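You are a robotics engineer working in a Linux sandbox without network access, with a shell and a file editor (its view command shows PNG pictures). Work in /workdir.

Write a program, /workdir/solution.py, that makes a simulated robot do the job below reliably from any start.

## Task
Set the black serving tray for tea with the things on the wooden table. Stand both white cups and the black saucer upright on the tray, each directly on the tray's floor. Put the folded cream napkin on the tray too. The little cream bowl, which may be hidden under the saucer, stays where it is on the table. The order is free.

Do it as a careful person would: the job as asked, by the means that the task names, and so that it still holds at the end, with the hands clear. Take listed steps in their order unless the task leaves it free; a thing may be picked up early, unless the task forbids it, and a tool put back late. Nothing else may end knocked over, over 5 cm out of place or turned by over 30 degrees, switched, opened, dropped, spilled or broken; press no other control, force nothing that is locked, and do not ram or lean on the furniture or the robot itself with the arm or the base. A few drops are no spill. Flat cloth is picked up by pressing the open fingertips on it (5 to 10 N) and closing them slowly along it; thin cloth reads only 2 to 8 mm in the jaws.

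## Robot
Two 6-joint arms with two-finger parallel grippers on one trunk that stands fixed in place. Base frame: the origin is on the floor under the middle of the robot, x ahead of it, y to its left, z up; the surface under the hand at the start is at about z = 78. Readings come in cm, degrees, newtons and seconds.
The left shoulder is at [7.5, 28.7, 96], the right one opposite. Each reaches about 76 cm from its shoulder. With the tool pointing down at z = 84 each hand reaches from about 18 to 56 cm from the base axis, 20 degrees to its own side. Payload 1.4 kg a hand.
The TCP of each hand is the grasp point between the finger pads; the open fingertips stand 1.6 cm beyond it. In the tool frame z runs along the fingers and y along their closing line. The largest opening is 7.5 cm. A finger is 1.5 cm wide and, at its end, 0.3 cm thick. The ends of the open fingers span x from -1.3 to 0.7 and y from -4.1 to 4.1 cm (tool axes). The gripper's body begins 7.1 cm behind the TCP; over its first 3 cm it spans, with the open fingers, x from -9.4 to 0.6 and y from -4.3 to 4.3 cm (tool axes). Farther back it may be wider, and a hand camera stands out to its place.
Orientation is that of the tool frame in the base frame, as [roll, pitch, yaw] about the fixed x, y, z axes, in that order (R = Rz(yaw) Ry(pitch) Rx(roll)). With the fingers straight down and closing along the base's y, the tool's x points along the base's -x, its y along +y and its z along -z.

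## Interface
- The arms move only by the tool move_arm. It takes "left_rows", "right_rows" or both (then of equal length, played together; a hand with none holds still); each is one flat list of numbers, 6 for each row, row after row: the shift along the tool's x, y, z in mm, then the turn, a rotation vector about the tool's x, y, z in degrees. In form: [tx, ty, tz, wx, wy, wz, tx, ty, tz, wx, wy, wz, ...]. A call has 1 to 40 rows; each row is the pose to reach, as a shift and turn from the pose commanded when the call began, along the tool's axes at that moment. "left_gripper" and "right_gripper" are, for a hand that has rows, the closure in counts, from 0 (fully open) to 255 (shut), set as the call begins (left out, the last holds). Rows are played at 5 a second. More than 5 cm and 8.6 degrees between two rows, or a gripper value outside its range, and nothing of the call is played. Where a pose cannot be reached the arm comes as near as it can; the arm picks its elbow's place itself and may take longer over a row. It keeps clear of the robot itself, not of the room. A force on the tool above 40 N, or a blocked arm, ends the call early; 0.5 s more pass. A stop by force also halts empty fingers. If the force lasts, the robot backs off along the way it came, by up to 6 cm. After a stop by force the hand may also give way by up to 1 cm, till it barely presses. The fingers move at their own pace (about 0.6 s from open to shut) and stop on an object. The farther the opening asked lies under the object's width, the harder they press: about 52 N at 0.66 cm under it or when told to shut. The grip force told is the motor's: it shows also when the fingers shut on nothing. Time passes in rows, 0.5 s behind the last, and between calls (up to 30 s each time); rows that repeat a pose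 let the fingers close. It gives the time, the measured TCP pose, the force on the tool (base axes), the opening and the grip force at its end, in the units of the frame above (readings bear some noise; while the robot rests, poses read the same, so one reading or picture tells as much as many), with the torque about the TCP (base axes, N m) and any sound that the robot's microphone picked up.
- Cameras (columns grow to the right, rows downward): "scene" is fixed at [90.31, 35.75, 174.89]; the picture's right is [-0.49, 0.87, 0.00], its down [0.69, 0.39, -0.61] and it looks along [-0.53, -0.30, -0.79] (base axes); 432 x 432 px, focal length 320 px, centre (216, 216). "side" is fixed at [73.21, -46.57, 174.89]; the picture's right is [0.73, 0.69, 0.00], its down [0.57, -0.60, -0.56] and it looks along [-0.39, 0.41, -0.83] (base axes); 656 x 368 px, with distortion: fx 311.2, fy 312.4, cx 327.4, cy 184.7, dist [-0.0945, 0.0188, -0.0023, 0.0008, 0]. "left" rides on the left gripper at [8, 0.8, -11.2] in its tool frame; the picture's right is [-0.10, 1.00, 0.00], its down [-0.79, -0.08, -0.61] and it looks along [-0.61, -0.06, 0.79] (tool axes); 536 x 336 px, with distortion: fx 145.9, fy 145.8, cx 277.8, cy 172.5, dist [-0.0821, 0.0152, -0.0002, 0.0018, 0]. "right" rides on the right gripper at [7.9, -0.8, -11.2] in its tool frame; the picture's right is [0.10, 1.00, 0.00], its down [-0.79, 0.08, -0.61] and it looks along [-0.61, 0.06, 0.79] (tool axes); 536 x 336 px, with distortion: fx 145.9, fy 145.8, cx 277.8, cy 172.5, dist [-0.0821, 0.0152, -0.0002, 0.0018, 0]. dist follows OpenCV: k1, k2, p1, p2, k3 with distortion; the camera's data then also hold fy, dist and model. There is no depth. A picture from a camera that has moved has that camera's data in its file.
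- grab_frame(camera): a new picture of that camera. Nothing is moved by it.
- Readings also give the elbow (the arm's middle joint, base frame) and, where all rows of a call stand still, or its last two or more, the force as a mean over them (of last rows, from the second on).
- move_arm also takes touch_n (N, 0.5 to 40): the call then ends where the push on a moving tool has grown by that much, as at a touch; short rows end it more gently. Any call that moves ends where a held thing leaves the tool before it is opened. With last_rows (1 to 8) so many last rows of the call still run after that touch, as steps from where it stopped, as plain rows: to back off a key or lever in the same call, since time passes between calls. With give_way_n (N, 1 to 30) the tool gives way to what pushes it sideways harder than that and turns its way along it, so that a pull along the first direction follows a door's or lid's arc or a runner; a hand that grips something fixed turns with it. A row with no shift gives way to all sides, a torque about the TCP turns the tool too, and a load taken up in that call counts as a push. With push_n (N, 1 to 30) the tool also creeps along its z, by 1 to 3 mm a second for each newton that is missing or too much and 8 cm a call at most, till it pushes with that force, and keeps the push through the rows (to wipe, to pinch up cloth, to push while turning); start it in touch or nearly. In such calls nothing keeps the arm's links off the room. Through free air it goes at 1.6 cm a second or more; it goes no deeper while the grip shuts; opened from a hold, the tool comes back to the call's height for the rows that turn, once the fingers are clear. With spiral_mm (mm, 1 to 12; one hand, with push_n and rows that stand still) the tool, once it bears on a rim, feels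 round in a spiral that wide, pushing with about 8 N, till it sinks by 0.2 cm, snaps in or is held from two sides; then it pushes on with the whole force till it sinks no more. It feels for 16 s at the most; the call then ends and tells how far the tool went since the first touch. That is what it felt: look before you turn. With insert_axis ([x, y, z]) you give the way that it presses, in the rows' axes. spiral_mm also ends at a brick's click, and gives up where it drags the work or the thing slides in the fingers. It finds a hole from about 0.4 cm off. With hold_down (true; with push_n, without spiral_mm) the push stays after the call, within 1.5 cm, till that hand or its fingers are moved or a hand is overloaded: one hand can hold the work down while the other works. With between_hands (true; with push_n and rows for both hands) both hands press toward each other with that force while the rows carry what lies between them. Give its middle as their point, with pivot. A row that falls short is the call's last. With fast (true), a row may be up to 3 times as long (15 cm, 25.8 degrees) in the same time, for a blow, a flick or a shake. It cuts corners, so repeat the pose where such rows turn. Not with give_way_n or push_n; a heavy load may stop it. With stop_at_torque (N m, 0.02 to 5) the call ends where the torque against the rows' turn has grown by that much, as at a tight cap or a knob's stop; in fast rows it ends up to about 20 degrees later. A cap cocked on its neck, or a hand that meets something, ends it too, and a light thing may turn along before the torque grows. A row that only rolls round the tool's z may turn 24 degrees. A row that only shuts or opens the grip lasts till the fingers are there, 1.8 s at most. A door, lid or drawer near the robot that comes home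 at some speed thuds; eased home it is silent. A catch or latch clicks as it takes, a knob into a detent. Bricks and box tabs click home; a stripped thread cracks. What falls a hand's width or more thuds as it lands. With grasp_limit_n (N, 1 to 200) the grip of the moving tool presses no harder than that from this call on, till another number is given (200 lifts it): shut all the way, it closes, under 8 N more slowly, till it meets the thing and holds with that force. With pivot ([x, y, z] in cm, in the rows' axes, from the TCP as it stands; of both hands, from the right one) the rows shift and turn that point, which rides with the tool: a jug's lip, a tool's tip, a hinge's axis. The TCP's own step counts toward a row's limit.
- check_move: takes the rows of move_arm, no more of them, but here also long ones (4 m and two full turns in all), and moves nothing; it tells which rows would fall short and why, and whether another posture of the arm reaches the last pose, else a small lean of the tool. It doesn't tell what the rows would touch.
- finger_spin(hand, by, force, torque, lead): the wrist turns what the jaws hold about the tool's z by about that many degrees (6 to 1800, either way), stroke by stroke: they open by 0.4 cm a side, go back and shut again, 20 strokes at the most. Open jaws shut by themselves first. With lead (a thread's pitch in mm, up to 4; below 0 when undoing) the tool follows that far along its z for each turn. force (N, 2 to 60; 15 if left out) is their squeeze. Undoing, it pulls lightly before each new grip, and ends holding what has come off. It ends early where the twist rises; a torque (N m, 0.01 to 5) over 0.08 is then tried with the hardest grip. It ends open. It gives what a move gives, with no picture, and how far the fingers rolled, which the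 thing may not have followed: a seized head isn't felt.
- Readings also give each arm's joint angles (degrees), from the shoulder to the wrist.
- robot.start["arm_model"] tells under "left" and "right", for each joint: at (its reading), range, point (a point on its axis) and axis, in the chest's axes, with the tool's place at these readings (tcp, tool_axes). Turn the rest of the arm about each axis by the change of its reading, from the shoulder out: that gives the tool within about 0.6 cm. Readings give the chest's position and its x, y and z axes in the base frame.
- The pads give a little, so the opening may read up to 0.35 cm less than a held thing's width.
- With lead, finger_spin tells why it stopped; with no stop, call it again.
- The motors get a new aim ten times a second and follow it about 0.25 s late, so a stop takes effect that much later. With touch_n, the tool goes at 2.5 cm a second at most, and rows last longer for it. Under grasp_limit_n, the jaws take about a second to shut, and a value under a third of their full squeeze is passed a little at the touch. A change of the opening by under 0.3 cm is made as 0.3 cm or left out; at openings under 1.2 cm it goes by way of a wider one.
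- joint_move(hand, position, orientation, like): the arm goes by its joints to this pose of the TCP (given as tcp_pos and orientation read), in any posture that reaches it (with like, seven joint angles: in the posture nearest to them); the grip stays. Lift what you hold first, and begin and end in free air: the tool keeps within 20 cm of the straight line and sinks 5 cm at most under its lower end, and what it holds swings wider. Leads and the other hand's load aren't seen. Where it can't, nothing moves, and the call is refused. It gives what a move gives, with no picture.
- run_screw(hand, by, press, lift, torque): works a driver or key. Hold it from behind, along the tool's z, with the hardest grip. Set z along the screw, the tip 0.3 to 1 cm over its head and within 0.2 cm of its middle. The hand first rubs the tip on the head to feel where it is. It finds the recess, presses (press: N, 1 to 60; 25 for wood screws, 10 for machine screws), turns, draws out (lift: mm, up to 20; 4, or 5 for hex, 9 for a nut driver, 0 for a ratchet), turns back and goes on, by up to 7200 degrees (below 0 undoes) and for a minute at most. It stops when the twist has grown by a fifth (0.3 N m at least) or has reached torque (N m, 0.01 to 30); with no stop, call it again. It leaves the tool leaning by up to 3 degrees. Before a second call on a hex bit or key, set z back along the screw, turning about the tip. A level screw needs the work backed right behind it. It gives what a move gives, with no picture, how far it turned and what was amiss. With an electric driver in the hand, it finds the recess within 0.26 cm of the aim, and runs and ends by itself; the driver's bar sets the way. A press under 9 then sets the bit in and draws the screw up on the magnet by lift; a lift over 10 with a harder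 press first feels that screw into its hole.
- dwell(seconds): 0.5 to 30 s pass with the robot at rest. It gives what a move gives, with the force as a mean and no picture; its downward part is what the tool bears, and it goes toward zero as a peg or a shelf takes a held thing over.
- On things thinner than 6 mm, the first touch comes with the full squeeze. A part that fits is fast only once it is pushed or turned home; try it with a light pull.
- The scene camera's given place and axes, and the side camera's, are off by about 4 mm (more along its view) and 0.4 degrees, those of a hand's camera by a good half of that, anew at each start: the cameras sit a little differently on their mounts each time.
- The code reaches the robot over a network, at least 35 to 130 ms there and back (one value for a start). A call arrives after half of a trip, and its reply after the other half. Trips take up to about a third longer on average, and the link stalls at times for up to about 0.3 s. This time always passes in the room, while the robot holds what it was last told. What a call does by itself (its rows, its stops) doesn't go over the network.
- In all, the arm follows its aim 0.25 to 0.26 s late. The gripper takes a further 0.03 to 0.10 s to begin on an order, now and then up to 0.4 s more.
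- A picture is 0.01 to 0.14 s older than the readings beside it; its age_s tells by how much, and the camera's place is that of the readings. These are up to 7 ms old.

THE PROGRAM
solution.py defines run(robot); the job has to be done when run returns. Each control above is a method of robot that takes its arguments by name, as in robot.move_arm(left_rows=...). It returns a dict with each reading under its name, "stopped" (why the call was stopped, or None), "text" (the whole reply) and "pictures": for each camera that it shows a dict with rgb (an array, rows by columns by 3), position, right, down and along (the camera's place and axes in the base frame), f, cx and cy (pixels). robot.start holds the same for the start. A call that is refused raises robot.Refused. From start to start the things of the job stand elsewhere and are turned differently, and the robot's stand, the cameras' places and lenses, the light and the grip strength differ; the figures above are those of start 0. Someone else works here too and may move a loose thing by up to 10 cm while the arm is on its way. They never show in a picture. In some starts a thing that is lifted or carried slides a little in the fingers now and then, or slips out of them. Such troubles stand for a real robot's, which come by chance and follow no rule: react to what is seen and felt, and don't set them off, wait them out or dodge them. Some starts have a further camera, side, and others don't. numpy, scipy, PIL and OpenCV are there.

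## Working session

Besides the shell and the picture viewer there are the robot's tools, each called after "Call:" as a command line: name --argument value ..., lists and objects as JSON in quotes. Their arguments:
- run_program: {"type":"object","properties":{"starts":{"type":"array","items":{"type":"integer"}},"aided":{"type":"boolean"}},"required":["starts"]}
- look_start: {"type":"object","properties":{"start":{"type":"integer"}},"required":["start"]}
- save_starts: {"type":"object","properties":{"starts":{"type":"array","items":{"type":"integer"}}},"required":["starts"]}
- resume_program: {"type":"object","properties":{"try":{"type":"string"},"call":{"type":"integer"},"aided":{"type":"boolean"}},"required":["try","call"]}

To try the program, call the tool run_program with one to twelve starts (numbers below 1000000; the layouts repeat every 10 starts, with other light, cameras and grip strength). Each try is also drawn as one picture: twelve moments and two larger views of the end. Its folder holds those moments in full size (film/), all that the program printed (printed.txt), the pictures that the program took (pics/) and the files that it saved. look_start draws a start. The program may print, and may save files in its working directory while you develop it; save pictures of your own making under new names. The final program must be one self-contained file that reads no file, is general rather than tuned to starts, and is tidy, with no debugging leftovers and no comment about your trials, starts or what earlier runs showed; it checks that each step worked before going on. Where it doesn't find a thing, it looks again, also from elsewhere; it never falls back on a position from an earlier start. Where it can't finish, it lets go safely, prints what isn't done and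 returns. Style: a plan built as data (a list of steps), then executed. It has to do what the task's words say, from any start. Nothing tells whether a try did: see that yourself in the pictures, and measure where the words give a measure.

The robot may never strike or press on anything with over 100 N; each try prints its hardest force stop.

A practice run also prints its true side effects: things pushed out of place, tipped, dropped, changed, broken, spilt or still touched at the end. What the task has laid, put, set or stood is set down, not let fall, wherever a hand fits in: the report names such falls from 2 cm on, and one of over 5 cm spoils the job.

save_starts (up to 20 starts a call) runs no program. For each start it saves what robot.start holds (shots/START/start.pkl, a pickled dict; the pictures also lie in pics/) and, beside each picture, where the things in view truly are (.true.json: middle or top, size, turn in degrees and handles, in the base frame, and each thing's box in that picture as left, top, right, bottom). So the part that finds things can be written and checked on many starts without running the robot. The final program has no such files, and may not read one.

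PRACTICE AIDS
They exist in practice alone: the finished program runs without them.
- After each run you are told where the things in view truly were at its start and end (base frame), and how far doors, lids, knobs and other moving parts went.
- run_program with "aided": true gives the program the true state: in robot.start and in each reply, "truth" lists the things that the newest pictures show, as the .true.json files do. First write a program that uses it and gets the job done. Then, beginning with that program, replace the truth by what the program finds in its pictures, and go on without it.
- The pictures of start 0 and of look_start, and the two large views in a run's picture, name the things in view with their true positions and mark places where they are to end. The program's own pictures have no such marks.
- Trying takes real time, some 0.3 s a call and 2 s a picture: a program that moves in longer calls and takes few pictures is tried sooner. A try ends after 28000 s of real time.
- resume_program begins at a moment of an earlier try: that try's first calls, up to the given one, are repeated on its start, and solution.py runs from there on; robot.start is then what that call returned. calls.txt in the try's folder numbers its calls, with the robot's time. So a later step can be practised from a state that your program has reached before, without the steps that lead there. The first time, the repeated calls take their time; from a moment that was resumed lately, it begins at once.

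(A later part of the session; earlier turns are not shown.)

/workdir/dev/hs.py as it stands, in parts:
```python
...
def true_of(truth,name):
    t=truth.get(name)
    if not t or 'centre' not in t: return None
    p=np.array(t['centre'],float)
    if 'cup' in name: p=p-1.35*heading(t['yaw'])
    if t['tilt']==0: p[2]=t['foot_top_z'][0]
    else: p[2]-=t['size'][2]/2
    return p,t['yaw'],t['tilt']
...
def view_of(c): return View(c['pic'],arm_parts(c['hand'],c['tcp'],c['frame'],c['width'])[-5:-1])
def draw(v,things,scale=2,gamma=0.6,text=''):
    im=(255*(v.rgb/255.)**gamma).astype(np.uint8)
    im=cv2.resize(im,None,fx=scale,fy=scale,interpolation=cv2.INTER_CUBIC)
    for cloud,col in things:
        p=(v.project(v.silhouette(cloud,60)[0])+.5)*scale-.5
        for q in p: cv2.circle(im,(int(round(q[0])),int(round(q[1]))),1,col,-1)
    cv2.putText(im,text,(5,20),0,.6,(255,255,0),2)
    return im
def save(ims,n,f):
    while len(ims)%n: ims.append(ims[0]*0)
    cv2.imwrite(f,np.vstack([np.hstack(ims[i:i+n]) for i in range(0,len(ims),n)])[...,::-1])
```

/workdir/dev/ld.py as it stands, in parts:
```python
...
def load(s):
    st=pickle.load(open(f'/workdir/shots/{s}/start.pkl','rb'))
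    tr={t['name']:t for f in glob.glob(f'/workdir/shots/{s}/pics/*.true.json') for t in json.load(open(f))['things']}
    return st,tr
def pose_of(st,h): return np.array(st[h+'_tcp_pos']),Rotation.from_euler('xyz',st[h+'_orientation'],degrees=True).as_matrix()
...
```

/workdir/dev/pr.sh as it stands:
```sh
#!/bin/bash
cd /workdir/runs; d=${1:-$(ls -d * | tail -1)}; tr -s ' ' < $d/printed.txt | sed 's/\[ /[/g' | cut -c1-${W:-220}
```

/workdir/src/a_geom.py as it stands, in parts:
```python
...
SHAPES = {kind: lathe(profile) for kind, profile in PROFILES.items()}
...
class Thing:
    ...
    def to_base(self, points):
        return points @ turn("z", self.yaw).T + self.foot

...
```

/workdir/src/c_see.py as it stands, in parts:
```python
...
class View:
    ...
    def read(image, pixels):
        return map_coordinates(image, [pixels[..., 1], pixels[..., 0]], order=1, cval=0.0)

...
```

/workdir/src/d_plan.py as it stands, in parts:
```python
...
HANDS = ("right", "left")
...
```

```bash
cd /workdir; W=210 dev/pr.sh 018_start9 | head -42; for s in 0 5 6 7 8 14; do echo == $s; W=190 dev/pr.sh 018_start$s | awk '/SCENE/{n++} n==1' | grep -v 'swing\|rise\|SCENE'; done
```

```text
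1 r swing<travel t3 [19.4 -46.1 98. ] el114 Fz 3.2 w 7.51 
2 l swing<travel t9 [19.4 46. 98.1] el114 Fz 2.0 w 7.51 
4 | SCENE | tray[44.7 0.3 78. ] e[0.1 -0.5 0. ] y1 | saucer[53. -35.3 81. ] e[0. -0.3 0. ] | napkin[72.9 -29.2 78. ] e[-0. -0.2] h[10.3 5.6] y67 | bowl[53. -35.3 78. ] e[0. -0.3 0. ] | cup[39.3 40. 78. ] e[-0.2
 ARRANGE saucer[51.1 -3.2] napkin[36.5 3.4]y279 cup[47.2 12.1] cup[39. -12.1] gap 0.8
 TRANSFER right tilt 57 [-6.8 0. 1.8] 324.0 336.0
5 r swing<travel t21 [44.4 -29. 91.6] el128 Fz 1.9 w 3.51 
 6 DISH [53.3 -35.7 79.7] e[0.3 -0.7 -1.3] [-0.4 1. ] q0.64 s0.93
7 r move<pick_dish t23 [44.9 -29.6 84.3] el132 Fz 2.5 w 3.51 
 8 DISH [54.5 -35.7 79.3] e[1.5 -0.7 -1.7] [-1.8 2.7] q0.58 s0.90
9 r move<pick_dish t24 [46.3 -29.3 83.8] el128 Fz 3.0 w 3.51 
 10 DISH [54.4 -35.6 79.3] e[1.4 -0.6 -1.7] [-2. 3.1] q0.56 s0.92
Trying to stand the saucer on the tray: the saucer is not where it was.
11 r move<rise t26 [46.3 -29.4 92.1] el123 Fz -2.5 w 3.51 
12 r swing<travel t34 [20.1 -46.4 98.1] el113 Fz -0.2 w 3.51 
13 r swing<travel t35 [19.4 -45.9 97.9] el114 Fz 2.5 w 3.51 
15 | SCENE | tray[44.7 0.3 78. ] e[0.1 -0.5 0. ] y1 | saucer[53. -35.3 81. ] e[0. -0.3 0. ] | napkin[72.9 -29.2 78. ] e[-0. -0.2] h[10.3 5.6] y67 | bowl[53. -35.3 78. ] e[0. -0.3 0. ] | cup[39.3 40. 78. ] e[-0.
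 ARRANGE saucer[51.1 -3.3] napkin[36.5 3.4]y279 cup[47.2 12.1] cup[38.9 -12.1] gap 0.8
 TRANSFER right tilt 57 [-6.8 0. 1.8] 324.0 336.0
16 r swing<travel t46 [44.3 -29.2 91.9] el128 Fz 3.4 w 3.51 
17 r move<travel t47 [44.4 -29.1 90.7] el129 Fz 1.1 w 3.51 
 18 DISH [53.2 -35.6 79.9] e[0.2 -0.6 -1.1] [0.5 1.1] q0.62 s0.93
19 r move<pick_dish t49 [44.8 -29.4 84.3] el133 Fz 1.7 w 3.51 
 20 DISH [54.6 -35.6 79.3] e[1.6 -0.6 -1.7] [-1.7 2.3] q0.58 s0.89
Trying to stand the saucer on the tray: the saucer is not where it was.
21 r move<rise t51 [45. -29.5 92.3] el127 Fz -1.6 w 3.51 
22 r swing<travel t60 [19.6 -46.3 98.1] el114 Fz 1.8 w 3.51 
24 | SCENE | tray[44.7 0.3 78. ] e[0.1 -0.5 0. ] y1 | saucer[53. -35.3 81. ] e[0. -0.3 0. ] | napkin[72.9 -29.2 78. ] e[-0. -0.2] h[10.3 5.6] y67 | bowl[53. -35.3 78. ] e[0. -0.3 0. ] | cup[39.3 40. 78. ] e[-0.
 ARRANGE saucer[51.1 -3.3] napkin[36.5 3.4]y279 cup[47.2 12.1] cup[39. -12.1] gap 0.8
 TRANSFER right tilt 57 [-6.8 0. 1.8] 324.0 336.0
25 r swing<travel t71 [44.2 -29. 91.3] el128 Fz 1.2 w 3.51 
 26 DISH [53.2 -35.9 79.7] e[0.2 -0.9 -1.3] [-0.4 0.8] q0.63 s0.93
27 r move<pick_dish t73 [44.7 -29.6 84. ] el133 Fz 3.0 w 3.51 
 28 DISH [54.4 -35.6 79.4] e[1.4 -0.6 -1.6] [-1.8 3.2] q0.60 s0.89
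29 r move<pick_dish t74 [46.4 -29.1 84. ] el127 Fz 1.3 w 3.51 
 30 DISH [54.5 -35.7 79.3] e[1.5 -0.7 -1.7] [-2.4 3.2] q0.55 s0.92
Trying to stand the saucer on the tray: the saucer is not where it was.
31 r move<rise t76 [46.4 -29.2 92.1] el122 Fz -1.0 w 3.51 
32 r swing<travel t85 [20.2 -46.4 98.1] el113 Fz 3.2 w 3.51 
33 r swing<travel t85 [19.4 -46. 97.9] el114 Fz 2.1 w 3.51 
35 | SCENE | tray[44.7 0.3 78. ] e[0.1 -0.5 0. ] y1 | saucer[53. -35.3 81. ] e[0. -0.3 0. ] | napkin[72.9 -29.2 78. ] e[-0. -0.2] h[10.3 5.6] y67 | bowl[53. -35.3 78. ] e[0. -0.3 0. ] | cup[39.3 40. 78. ] e[-0.
 ARRANGE saucer[51.1 -3.2] napkin[36.4 3.5]y279 cup[47.1 12.1] cup[39. -12.1] gap 0.8
 TRANSFER right tilt 57 [-6.8 0. 1.8] 324.0 336.0
== 0
 ARRANGE saucer[51.9 14.8] napkin[46.9 2.1]y350 cup[37.1 19.7] cup[32.3 4.4] gap 0.8
 TRANSFER right tilt 57 [-6.8 0. 1.8] 312.0 12.0
6 r move<travel t21 [45.6 -22.9 90.8] el102 Fz 1.8 w 3.5 
 7 DISH [52.8 -30.8 80. ] e[-0.2 -0.8 -1. ] [-1.7 4.9] q0.75 s0.93
8 r move<pick_dish t23 [46.6 -22.8 84.7] el100 Fz 0.8 w 3.5 
 9 DISH [53.3 -30.9 80.1] e[0.3 -0.9 -0.9] [-3.2 5.4] q0.68 s0.90
10 r move<pick_dish t25 [48.1 -25.8 81.8] el102 Fz 1.1 w 3.5 
11 r move<pick_dish t26 [49.1 -25.5 82.2] el100 Fz 1.2 w 3.5 
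12 r grip<pick_dish t29 [49.3 -25.6 82.5] el100 Fz 1.8 w 0.53 [saucer [53.2 -30. 81. -89. 2. ]] [tasting bowl [53.1 -30. 78.1 -89. 2. ]]
 CARRY top 5.0
13 r move<bring_dish t30 [48.8 -25.4 83.5] el98 Fz -3.8 w 0.53 [saucer [52.7 -29.7 81.4 -87. 8. ]] [tasting bowl [53. -30. 78. -89. 0.]]
14 r move<bring_dish t31 [49.3 -25.5 84.4] el98 Fz -3.4 w 0.53 [saucer [53.2 -29.7 82.5 -88. 6. ]]
15 r bring_dish<set_dish t37 [45.4 13. 81.7] el72 Fz 0.3 w 0.53 [saucer [50.8 14.6 80. -28. 9. ]]
 PLACE [51.9 14.8 78.3]
19 r move<release_dish t38 [45.5 13.3 81.9] el72 Fz -0.6 w 0.53 [saucer [51. 15. 80.3 -28. 6. ]]
20 r touch_down<release_dish t41 [45.8 13.9 79.9] el71 Fz 2.1 w 0.53 [saucer [51.3 15.6 78.5 -29. 4. ]]
21 r grip<release_dish t43 [45.8 14. 80. ] el70 Fz 2.5 w 1.61 [saucer [51.3 15.5 78.3 -29. 0. ]]
22 r move<release_dish t46 [42.2 13. 82. ] el77 Fz -1.2 w 1.61 
== 5
 ARRANGE saucer[62.1 -9.9] napkin[45.9 0.6]y7 cup[43.5 -14. ] cup[61.5 3.8] gap 1.2
 TRANSFER right tilt 57 [-6.8 0. 1.8] 288.0 336.0
6 r move<travel t18 [49.9 -30.2 90.8] el69 Fz 1.5 w 3.51 
 7 DISH [52.9 -40.4 80.5] e[-0.1 -0.4 -0.5] [0. 2.4] q0.75 s0.93
8 r move<pick_dish t20 [49.7 -30.4 85. ] el73 Fz 1.3 w 3.51 
 9 DISH [53.2 -40.4 80.5] e[0.2 -0.4 -0.5] [0.8 2.2] q0.73 s0.90
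10 r move<pick_dish t22 [51. -34.2 82.3] el78 Fz 2.1 w 3.51 
11 r grip<pick_dish t26 [51. -34.5 82.7] el78 Fz 2.6 w 0.51 [saucer [53.2 -40.2 81.1 -89. 4. ]] [tasting bowl [53.1 -40.1 78.1 -89. 4. ]]
 CARRY top 5.0
12 r move<bring_dish t27 [50.7 -34.1 83.7] el77 Fz -3.7 w 0.51 [saucer [52.8 -39.7 81.4 -88. 8. ]] [tasting bowl [53. -40. 78. -89. 0.]]
13 r move<bring_dish t28 [51.3 -34.2 84.6] el78 Fz -3.6 w 0.51 [saucer [53.5 -39.8 82.4 -88. 7. ]]
14 r bring_dish<set_dish t32 [55.6 -7.4 83.1] el71 Fz -1.7 w 0.51 [saucer [61.6 -9.2 81.3 -37. 5. ]]
 PLACE [62.1 -9.9 78.3]
18 r move<release_dish t34 [56. -7. 81.9] el71 Fz -0.8 w 0.51 [saucer [61.9 -8.8 80.2 -37. 4. ]]
19 r touch_down<release_dish t37 [56.6 -6.8 79.6] el70 Fz 2.2 w 0.51 [saucer [62.4 -8.6 78.3 -38. 1. ]]
20 r grip<release_dish t41 [56.6 -6.7 79.6] el70 Fz -0.3 w 1.6 
21 r move<release_dish t43 [52.8 -5.8 81.3] el73 Fz -2.5 w 1.6 
== 6
 ARRANGE saucer[66. 7.8] napkin[49.6 -3.6]y356 cup[44.5 11.7] cup[53.4 6. ] gap 0.9
 TRANSFER right tilt 57 [-6.8 0. 1.8] 36.0 24.0
6 r move<travel t16 [44.2 -41.4 90.7] el110 Fz 1.8 w 3.49 
 7 DISH [53.2 -34.5 81.1] e[0.2 0.5 0.1] [1.3 0. ] q0.66 s0.93
8 r move<pick_dish t18 [44.6 -40.9 84.9] el114 Fz 1.3 w 3.49 
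 9 DISH [54.3 -33.9 80.7] e[1.3 1.1 -0.3] [0.1 0.4] q0.70 s0.89
10 r move<pick_dish t19 [45.5 -39.8 84.8] el114 Fz 0.8 w 3.49 
 11 DISH [53.4 -34.6 80.8] e[0.4 0.4 -0.2] [1.3 -0.3] q0.72 s0.89
12 r move<pick_dish t21 [45.1 -41.1 84.9] el114 Fz 0.2 w 3.49 
 13 DISH [55.2 -33.6 80.1] e[2.2 1.4 -0.9] [2.3 -2.4] q0.72 s0.90
14 r move<pick_dish t22 [46.6 -40. 83.8] el115 Fz 1.9 w 3.49 
 15 DISH [55.7 -33.1 80. ] e[2.7 1.9 -1. ] [1.3 -2.7] q0.73 s0.89
Trying to stand the saucer on the tray: the saucer has been moved.
== 7
 ARRANGE saucer[46.8 0.3] napkin[40.5 -15.4]y355 cup[33.8 -4.5] cup[34.7 7.1] gap 1.7
 TRANSFER right tilt 57 [-6.8 0. 1.8] 48.0 60.0
6 r move<travel t18 [45.1 -47.6 90.6] el72 Fz 0.9 w 3.5 
 7 DISH [52.8 -39.6 80. ] e[-0.2 0.4 -1. ] [-3.8 1.9] q0.67 s0.92
8 r move<pick_dish t20 [45.9 -47.1 85.3] el79 Fz 2.1 w 3.5 
 9 DISH [53.5 -39.5 80.2] e[0.5 0.5 -0.8] [-3.8 -1.4] q0.74 s0.90
10 r move<pick_dish t22 [48.6 -44.5 82. ] el85 Fz 1.5 w 3.5 
11 r grip<pick_dish t25 [48.7 -44.1 82.1] el85 Fz 1.2 w 0.56 [saucer [53. -39.8 81. -90. 2. ]] [tasting bowl [53. -40. 78.1 -90. 2. ]]
 CARRY top 5.5
12 r move<bring_dish t27 [48.3 -44.5 83.7] el84 Fz -4.7 w 0.56 [saucer [52.6 -40.3 81.9 -90. 6. ]] [tasting bowl [53. -40. 78. -90. 0.]]
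13 r move<bring_dish t28 [48.7 -44.5 84.9] el84 Fz -1.6 w 0.56 [saucer [53.1 -40.2 83.4 -90. 5. ]]
14 r bring_dish<set_dish t33 [42.9 -5.7 83.7] el128 Fz -4.3 w 0.56 [saucer [45.7 -0.8 81.5 -77. 6. ]]
 PLACE [46.8 0.3 78.3]
18 r move<release_dish t35 [43.3 -5.5 81.3] el128 Fz -0.2 w 0.56 [saucer [46.1 -0.8 79.1 -77. 6. ]]
19 r touch_down<release_dish t38 [44.1 -4.9 80.2] el127 Fz 1.9 w 0.48 [saucer [47.2 0.1 78.4 -77. 2. ]]
20 r grip<release_dish t40 [44.2 -5. 80.2] el127 Fz -0.3 w 1.6 [saucer [47.2 0. 78.3 -77. 0. ]]
21 r move<release_dish t43 [42.5 -8.2 82.6] el132 Fz -2.2 w 1.6 
== 8
 ARRANGE saucer[68.3 -0.7] napkin[52. -11.2]y351 cup[48.1 6. ] cup[55.1 -2.1] gap 0.8
 TRANSFER right tilt 57 [-6.8 0. 1.8] 48.0 12.0
6 r move<travel t18 [46.4 -48. 90.6] el68 Fz 1.2 w 3.49 
 7 DISH [53.4 -40.5 81.8] e[0.4 -0.5 0.8] [-1.4 -4.6] q0.72 s0.93
8 r move<pick_dish t19 [46. -48.3 85.5] el78 Fz 1.4 w 3.49 
 9 DISH [52.7 -40.6 82.1] e[-0.3 -0.6 1.1] [-0.4 -3.2] q0.70 s0.90
10 r move<pick_dish t22 [48.4 -45.5 83.9] el81 Fz 2.3 w 3.49 
11 r grip<pick_dish t25 [48.4 -45.5 83.5] el80 Fz 0.8 w 0.48 [saucer [53.3 -39.9 81.1 -92. 3. ]] [tasting bowl [53.1 -40.1 78.1 -90. 3. ]]
 CARRY top 5.0
12 r move<bring_dish t26 [48.1 -45.5 84.9] el80 Fz -4.7 w 0.48 [saucer [53. -40. 82.1 -92. 4. ]] [tasting bowl [53. -40. 78. -90. 0.]]
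13 r move<bring_dish t27 [48.4 -45.7 85.7] el80 Fz -3.8 w 0.48 [saucer [53.2 -40.1 82.9 -92. 3. ]]
14 r bring_dish<set_dish t33 [60.7 -2.1 85. ] el97 Fz -0.2 w 0.48 [saucer [67.6 -1. 82.4 -129. 1. ]]
 PLACE [68.3 -0.7 78.3]
18 r move<release_dish t35 [61.6 -2.1 82.5] el94 Fz 0.2 w 0.48 [saucer [68.3 -0.9 80. -129. 1. ]]
19 r touch_down<release_dish t38 [62.5 -1.6 80.6] el92 Fz 1.5 w 0.48 [saucer [69.4 -0.5 78.4 -130. 2. ]]
20 r grip<release_dish t40 [62.8 -1.6 81. ] el92 Fz 0.5 w 1.57 [saucer [69.4 -0.5 78.3 -130. 0. ]]
21 r move<release_dish t42 [59.3 -2.7 83.5] el103 Fz -0.6 w 1.57 
== 14
 ARRANGE saucer[34.1 13.2] napkin[46.4 -0.8]y356 cup[52.8 13.5] cup[30.7 -0.3] gap 1.1
 TRANSFER right tilt 57 [-6.8 0. 1.8] 60.0 108.0
6 r move<travel t18 [49.1 -43.1 90.7] el54 Fz -0.9 w 3.5 
 7 DISH [53.3 -33.7 80.6] e[0.3 1.3 -0.4] [-0.5 4.9] q0.72 s0.93
8 r move<pick_dish t20 [48.3 -42.4 85.3] el60 Fz 0.9 w 3.5 
 9 DISH [54. -33.2 80.2] e[1. 1.8 -0.8] [0.3 4.2] q0.75 s0.89
10 r move<pick_dish t21 [49.1 -42.4 84.7] el56 Fz 0.7 w 3.5 
 11 DISH [54. -33.4 80.3] e[1. 1.6 -0.7] [0. 4.4] q0.75 s0.89
12 r move<pick_dish t24 [50.7 -39.4 82. ] el64 Fz -1.2 w 3.5 
13 r grip<pick_dish t27 [50.8 -39.2 82.5] el63 Fz 0.1 w 0.76 [saucer [53.1 -34.8 81. -90. 2. ]] [tasting bowl [53. -34.9 78.1 -90. 2. ]]
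 CARRY top 5.0
14 r move<bring_dish t28 [50.6 -39.4 83.5] el62 Fz -4.1 w 0.74 [saucer [53. -35.2 81.5 -91. 7. ]] [tasting bowl [53. -35. 78. -90. 0.]]
15 r move<bring_dish t29 [50.7 -39.4 84.5] el62 Fz -4.3 w 0.74 [saucer [53.1 -35.1 82.5 -91. 7. ]]
16 r bring_dish<set_dish t36 [36.4 6.6 84.3] el83 Fz -3.1 w 0.74 [saucer [34. 12.6 82.8 -43. 7. ]]
 PLACE [34.1 13.2 78.3]
20 r move<release_dish t38 [36.4 6.8 81.9] el83 Fz 0.3 w 0.74 [saucer [34. 12.7 80.5 -43. 6. ]]
21 r touch_down<release_dish t41 [36.5 7.2 79.6] el83 Fz 2.3 w 0.73 [saucer [34.1 13.2 78.5 -43. 4. ]]
22 r grip<release_dish t43 [36.4 7.2 79.3] el83 Fz 1.2 w 1.63 [saucer [34.1 13.1 78.3 -43. 0. ]]
23 r move<release_dish t45 [37.7 3.7 81.9] el81 Fz -3.8 w 1.63 
```

```bash
cd /workdir; cat > dev/t14.py <<'EOF'
exec(open('/workdir/dev/hs.py').read())
def hovers(runs):
    for r in runs:
        L=pickle.load(open(f'{r}/log.pkl','rb'))
        for e in L:
            if e[0]=='move': mv=e[2]
            if e[0]=='pic': pic=e
            if e[0]=='hover' or (e[0]=='pic' and e[2] in HANDS and 'lay_napkin' in e[5]+str(e[5]) ):
                h=pic[2]; tcp,fr=pose_of(mv,h); t=true_of(pic[4],'serving tray')
                yield dict(run=r.split('/')[-1],n=e[1],pic=pic[3],hand=h,tcp=tcp,frame=fr,width=mv[h+'_width'],truth=pic[4],tray=Thing('tray',t[0],t[1]),hover=e if e[0]=='hover' else None)
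if __name__=='__main__':
    ims=[]
    for c in list(hovers(sorted(glob.glob('/workdir/runs/018_*'))))[:12]:
        v=view_of(c)
        ims.append(draw(v,[(c['tray'].to_base(SHAPES['tray']),(0,255,0))],scale=1,text=f"{c['run']} {c['n']}"))
    save(ims,3,'/workdir/pics/m1.png')
EOF
python3 dev/t14.py
```

```text
(no output)
```

View /workdir/pics/m1.png

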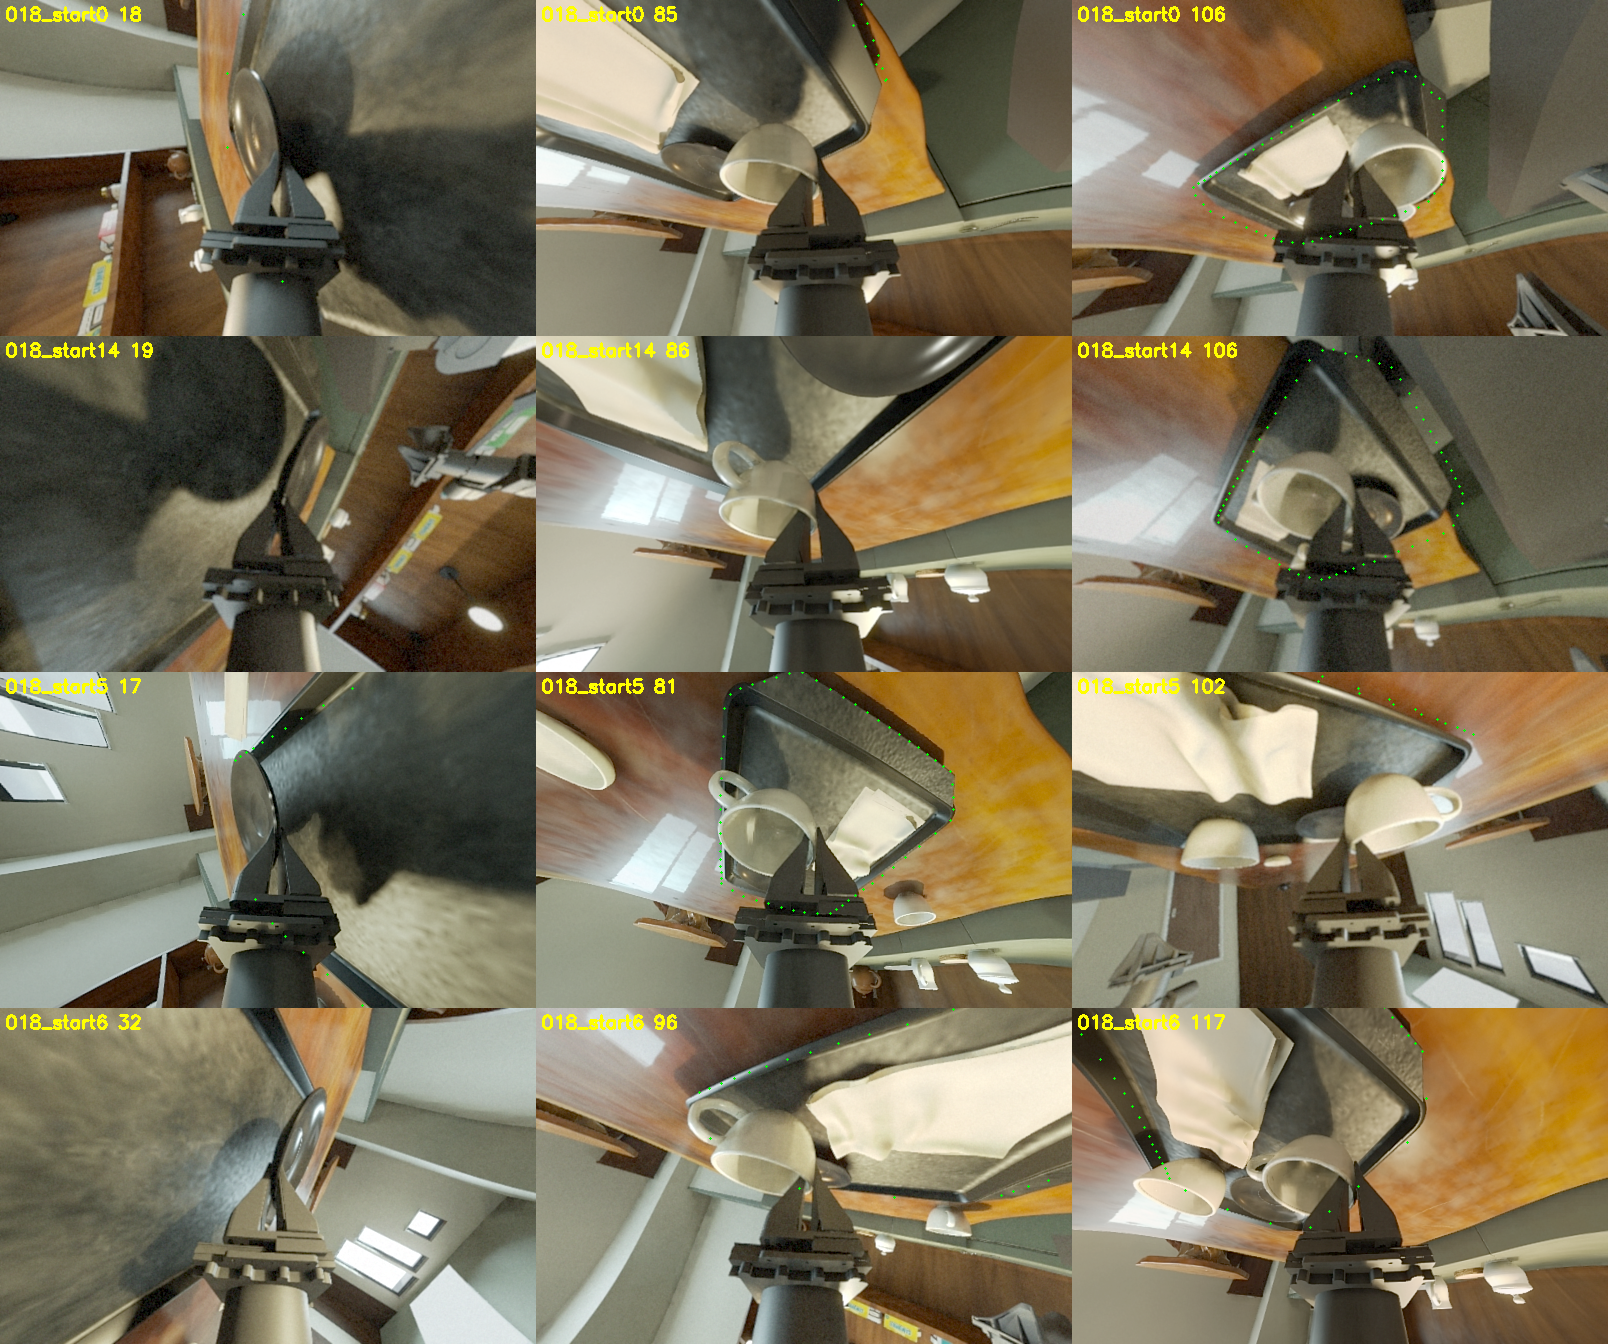

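```bash
cd /workdir; wc -l src/*.py; cat src/a_geom.py src/b_kin.py
```

```text
  131 src/a_geom.py
   80 src/b_kin.py
  369 src/c_see.py
  289 src/d_plan.py
  135 src/e_arm.py
  330 src/f_job.py
   65 src/z_debug.py
 1399 total
"""Sets the serving tray for tea: saucer, napkin and both cups.

Lengths are in cm, angles in degrees, forces in N; places are in the base frame.
"""
from dataclasses import dataclass, field, replace
from itertools import product

import cv2
import numpy as np
from scipy.ndimage import map_coordinates
from scipy.spatial.transform import Rotation
from scipy.special import logsumexp

UP = np.array([0.0, 0.0, 1.0])
UPRIGHT = np.eye(3)
TABLE_Z = 78.0
FLOOR_Z = TABLE_Z + 0.3              # the tray's floor


class Trouble(Exception):
    """A step did not go as planned."""


class NoWay(Trouble):
    """A step can't be planned as things stand; another one may clear the way."""


# ---------------------------------------------------------------- geometry

def heading(angle):
    """Level unit vectors at these angles from the base's x."""
    a = np.radians(angle)
    return np.stack([np.cos(a), np.sin(a), np.zeros_like(a)], -1)


def turn(axis, angle):
    """Rotation matrices about the axis "x", "y" or "z"."""
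    a = np.radians(angle)
    vectors = np.multiply.outer(a, np.eye(3)["xyz".index(axis)])
    return Rotation.from_rotvec(vectors.reshape(-1, 3)).as_matrix().reshape(np.shape(a) + (3, 3))


def tool_frame(head, tilt=0.0, roll=0.0):
    """Fingers pointing down, leant by tilt toward head, then rolled about themselves."""
    return turn("z", head) @ turn("y", -np.asarray(tilt)) @ np.diag([-1.0, 1.0, -1.0]) @ turn("z", roll)


def wrap(angle, period=360.0):
    return (angle + period / 2) % period - period / 2


def angle_of(rotation):
    return np.degrees(Rotation.from_matrix(rotation).magnitude())


def length(v):
    return np.linalg.norm(v, axis=-1)


def grid(*axes):
    """All combinations of the given values, one to a row."""
    return np.stack(np.meshgrid(*axes, indexing="ij"), -1).reshape(-1, len(axes)).astype(float)


def climb(score, start, spread, rounds=12, batch=240):
    """Maximises a batched score near start by the cross-entropy method."""
    rng = np.random.default_rng(0)
    best = mean = np.array(start, float)
    root = np.diag(np.array(spread, float))
    for _ in range(rounds):
        tries = mean + rng.standard_normal((batch, len(mean))) @ root
        tries[0] = best
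        values = score(tries)
        order = np.argsort(-values)[:batch // 8]
        best, value = tries[order[0]], values[order[0]]
        steps = tries[order] - mean
        root = np.linalg.cholesky(0.7 * steps.T @ steps / len(steps) + 0.3 * root.T @ root
                                  + 1e-9 * np.eye(len(mean))).T
        mean = tries[order].mean(0)
    return best, value


def box_depth(points, half):
    """How deep points (in a box's own axes) lie inside it; below 0 outside."""
    over = np.abs(points[..., :2]) - half
    return -length(np.maximum(over, 0)) - np.minimum(over.max(-1), 0)


def lathe(profile, count=36):
    """Points on the surface made by spinning (radius, height) pairs about z."""
    ring = heading(np.arange(count) * 360 / count)
    return np.concatenate([r * ring + z * UP for r, z in profile])


def mirrored(corners):
    """A quarter's corners, mirrored into all four quarters."""
    return np.concatenate([np.array(corners, float) * (sx, sy, 1) for sx in (1, -1) for sy in (1, -1)])


# ---------------------------------------------------------------- the things

PROFILES = {                         # outer (radius, height), from foot to rim
    "cup": [(2.2, 0.0), (2.9, 0.8), (3.65, 2.0), (4.2, 3.5), (4.5, 5.0), (4.62, 6.6)],
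    "saucer": [(4.2, 0.0), (7.5, 2.1), (7.5, 2.3)],
    "bowl": [(2.5, 0.0), (3.7, 1.5), (4.25, 3.0)],
}
RADIUS = {kind: profile[-1][0] for kind, profile in PROFILES.items()}
HEIGHT = {kind: profile[-1][1] for kind, profile in PROFILES.items()}
HANDLE = np.array([[5.6, 0, 5.6], [6.4, 0, 5.5], [7.0, 0, 4.9], [7.0, 0, 4.0], [6.3, 0, 3.1]])
TRAY_FLOOR = np.array([16.8, 13.3])  # half sizes
TRAY_OUTER = np.array([21.6, 15.15])
TRAY_HEIGHT = 2.3
NAPKIN = np.array([9.8, 5.4])
SHAPES = {kind: lathe(profile) for kind, profile in PROFILES.items()}
SHAPES["tray"] = mirrored([(21.6, 9.3, 2.1), (18.2, 14.4, 2.2), (17.0, 15.15, 2.2), (17.6, 14.2, 0)])
SHAPES["napkin"] = mirrored([(*NAPKIN, 0.3)])


@dataclass
class Thing:
    kind: str
    foot: np.ndarray                 # the middle of its underside
    yaw: float = 0.0                 # long axis of tray or napkin, handle of a cup
    half: np.ndarray = field(default_factory=NAPKIN.copy)   # the napkin's half sizes as it lies
    lean: np.ndarray = field(default_factory=UPRIGHT.copy)  # of a dish, as a hand's camera saw it

    def to_base(self, points):
        return points @ turn("z", self.yaw).T + self.foot

    def to_own(self, points):
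        return (points - self.foot) @ turn("z", self.yaw)


# ---------------------------------------------------------------- the arms' build

YAW_AXIS = {"left": np.array([6.0, 30.0, 96.0]), "right": np.array([6.0, -30.0, 96.0])}
SHOULDER_OUT, UPPER_ARM, FOREARM, FOREARM_BEND = 2.0, 26.4, 25.224, 13.76
WRIST_LINK = 7.4
TCP_FROM_WRIST = np.array([4.4, 0.0, 16.65])


def joints_for(hand, tcp, frame):
    """Inverse kinematics: azimuth, shoulder, elbow, wrist pitch, wrist side, roll."""
    x, z = frame[..., 0], frame[..., 2]
    wrist = tcp - frame @ TCP_FROM_WRIST - YAW_AXIS[hand]
    azimuth = np.degrees(np.arctan2(wrist[..., 1], wrist[..., 0]))
    outward, across = heading(azimuth), heading(azimuth + 90)
    side = np.arcsin(np.clip((z * across).sum(-1), -1, 1))
    pitch = np.arctan2(-z[..., 2], (z * outward).sum(-1))
    x0 = -np.sin(pitch)[..., None] * outward - np.cos(pitch)[..., None] * UP
    roll = np.arctan2((x * np.cross(z, x0)).sum(-1), (x * x0).sum(-1))
    out = length(wrist[..., :2]) - WRIST_LINK * np.cos(pitch) - SHOULDER_OUT
    high = wrist[..., 2] + WRIST_LINK * np.sin(pitch)
    bend = np.arccos(np.clip((out ** 2 + high ** 2 - UPPER_ARM ** 2 - FOREARM ** 2)
                             / (2 * UPPER_ARM * FOREARM), -1, 1))
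    shoulder = np.arctan2(out, high) - np.arctan2(FOREARM * np.sin(bend), UPPER_ARM + FOREARM * np.cos(bend))
    shoulder, elbow, pitch, side, roll = np.degrees(np.broadcast_arrays(shoulder, bend, pitch, side, roll))
    elbow = elbow + FOREARM_BEND
    return np.stack([azimuth, shoulder, elbow, pitch - shoulder - elbow + 90, side, roll], -1)


def skeleton(hand, joints):
    """Forward kinematics: the shoulder, elbow, two wrist points and TCP, and the tool's frame."""
    azimuth, shoulder, elbow, wrist, side, roll = joints

    def dipped(angle):
        return np.cos(np.radians(angle)) * heading(azimuth) - np.sin(np.radians(angle)) * UP

    pitch = shoulder + elbow + wrist - 90
    side, roll = np.radians([side, roll])
    z = np.cos(side) * dipped(pitch) + np.sin(side) * heading(azimuth + 90)
    x = np.cos(roll) * dipped(pitch + 90) + np.sin(roll) * np.cross(z, dipped(pitch + 90))
    frame = np.column_stack([x, np.cross(z, x), z])
    links = [YAW_AXIS[hand] + SHOULDER_OUT * heading(azimuth), UPPER_ARM * dipped(shoulder - 90),
             FOREARM * dipped(shoulder + elbow - 90 - FOREARM_BEND), WRIST_LINK * dipped(pitch),
             frame @ TCP_FROM_WRIST]
    return np.cumsum(links, 0), frame


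def slack(hand, tcp, frame):
    """Degrees left before a joint ends, or the arm is too stretched or too folded to be trusted."""
    _, _, elbow, wrist, side, roll = np.moveaxis(joints_for(hand, tcp, frame), -1, 0)
    return np.min(np.broadcast_arrays(elbow - 36, 150 - elbow, 84 - abs(wrist), 75 - abs(side), 112 - abs(roll),
                                      4 * (length((tcp - YAW_AXIS[hand])[..., :2]) - 19)), axis=0)


def overhead(hand, tcp, frame, z, wanted=6):
    """The TCP raised to z, and drawn toward the shoulder as far as the arm needs."""
    inward = YAW_AXIS[hand] - tcp
    inward = np.r_[inward[:2] / length(inward[:2]), 0]
    places = np.r_[tcp[:2], max(z, tcp[2])] + np.arange(20)[:, None] * inward
    return places[np.minimum(slack(hand, places, frame), wanted).argmax()]


def gripper_parts(opening):
    """The gripper as convex clouds in the tool's frame: two fingers, body, housing, camera."""
    finger = np.array([(x, opening / 2 + y, 1.6 - back) for back in np.linspace(0, 7.5, 5)
                       for x in (0.7, -1.3 - 0.35 * back) for y in (0, 0.3 + 0.32 * back)])
    body = grid([0.6, -2.7, -6.0, -9.4], [-4.3, 0, 4.3], [-7.1, -10.1])
    housing = lathe([(4.3, -13.0), (4.3, -18.0)], 8) + (-4.4, 0, 0)
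    camera = grid([6.8, 10.2], [-2.2, 2.2], [-10.6, -13.8])
    return [finger, finger * (1, -1, 1), body, housing, camera]


def arm_parts(hand, tcp, frame, opening):
    """A whole arm as convex clouds in the base frame."""
    bones = skeleton(hand, joints_for(hand, tcp, frame))[0]
    ball = lathe([(4.2, -4.2), (6.0, 0.0), (4.2, 4.2)], 8)
    bones[4] = tcp + frame @ (-4.4, 0, -14)
    return ([np.r_[a + ball, b + ball] for a, b in zip(bones, bones[1:])]
            + [tcp + part @ frame.T for part in gripper_parts(opening)])
```

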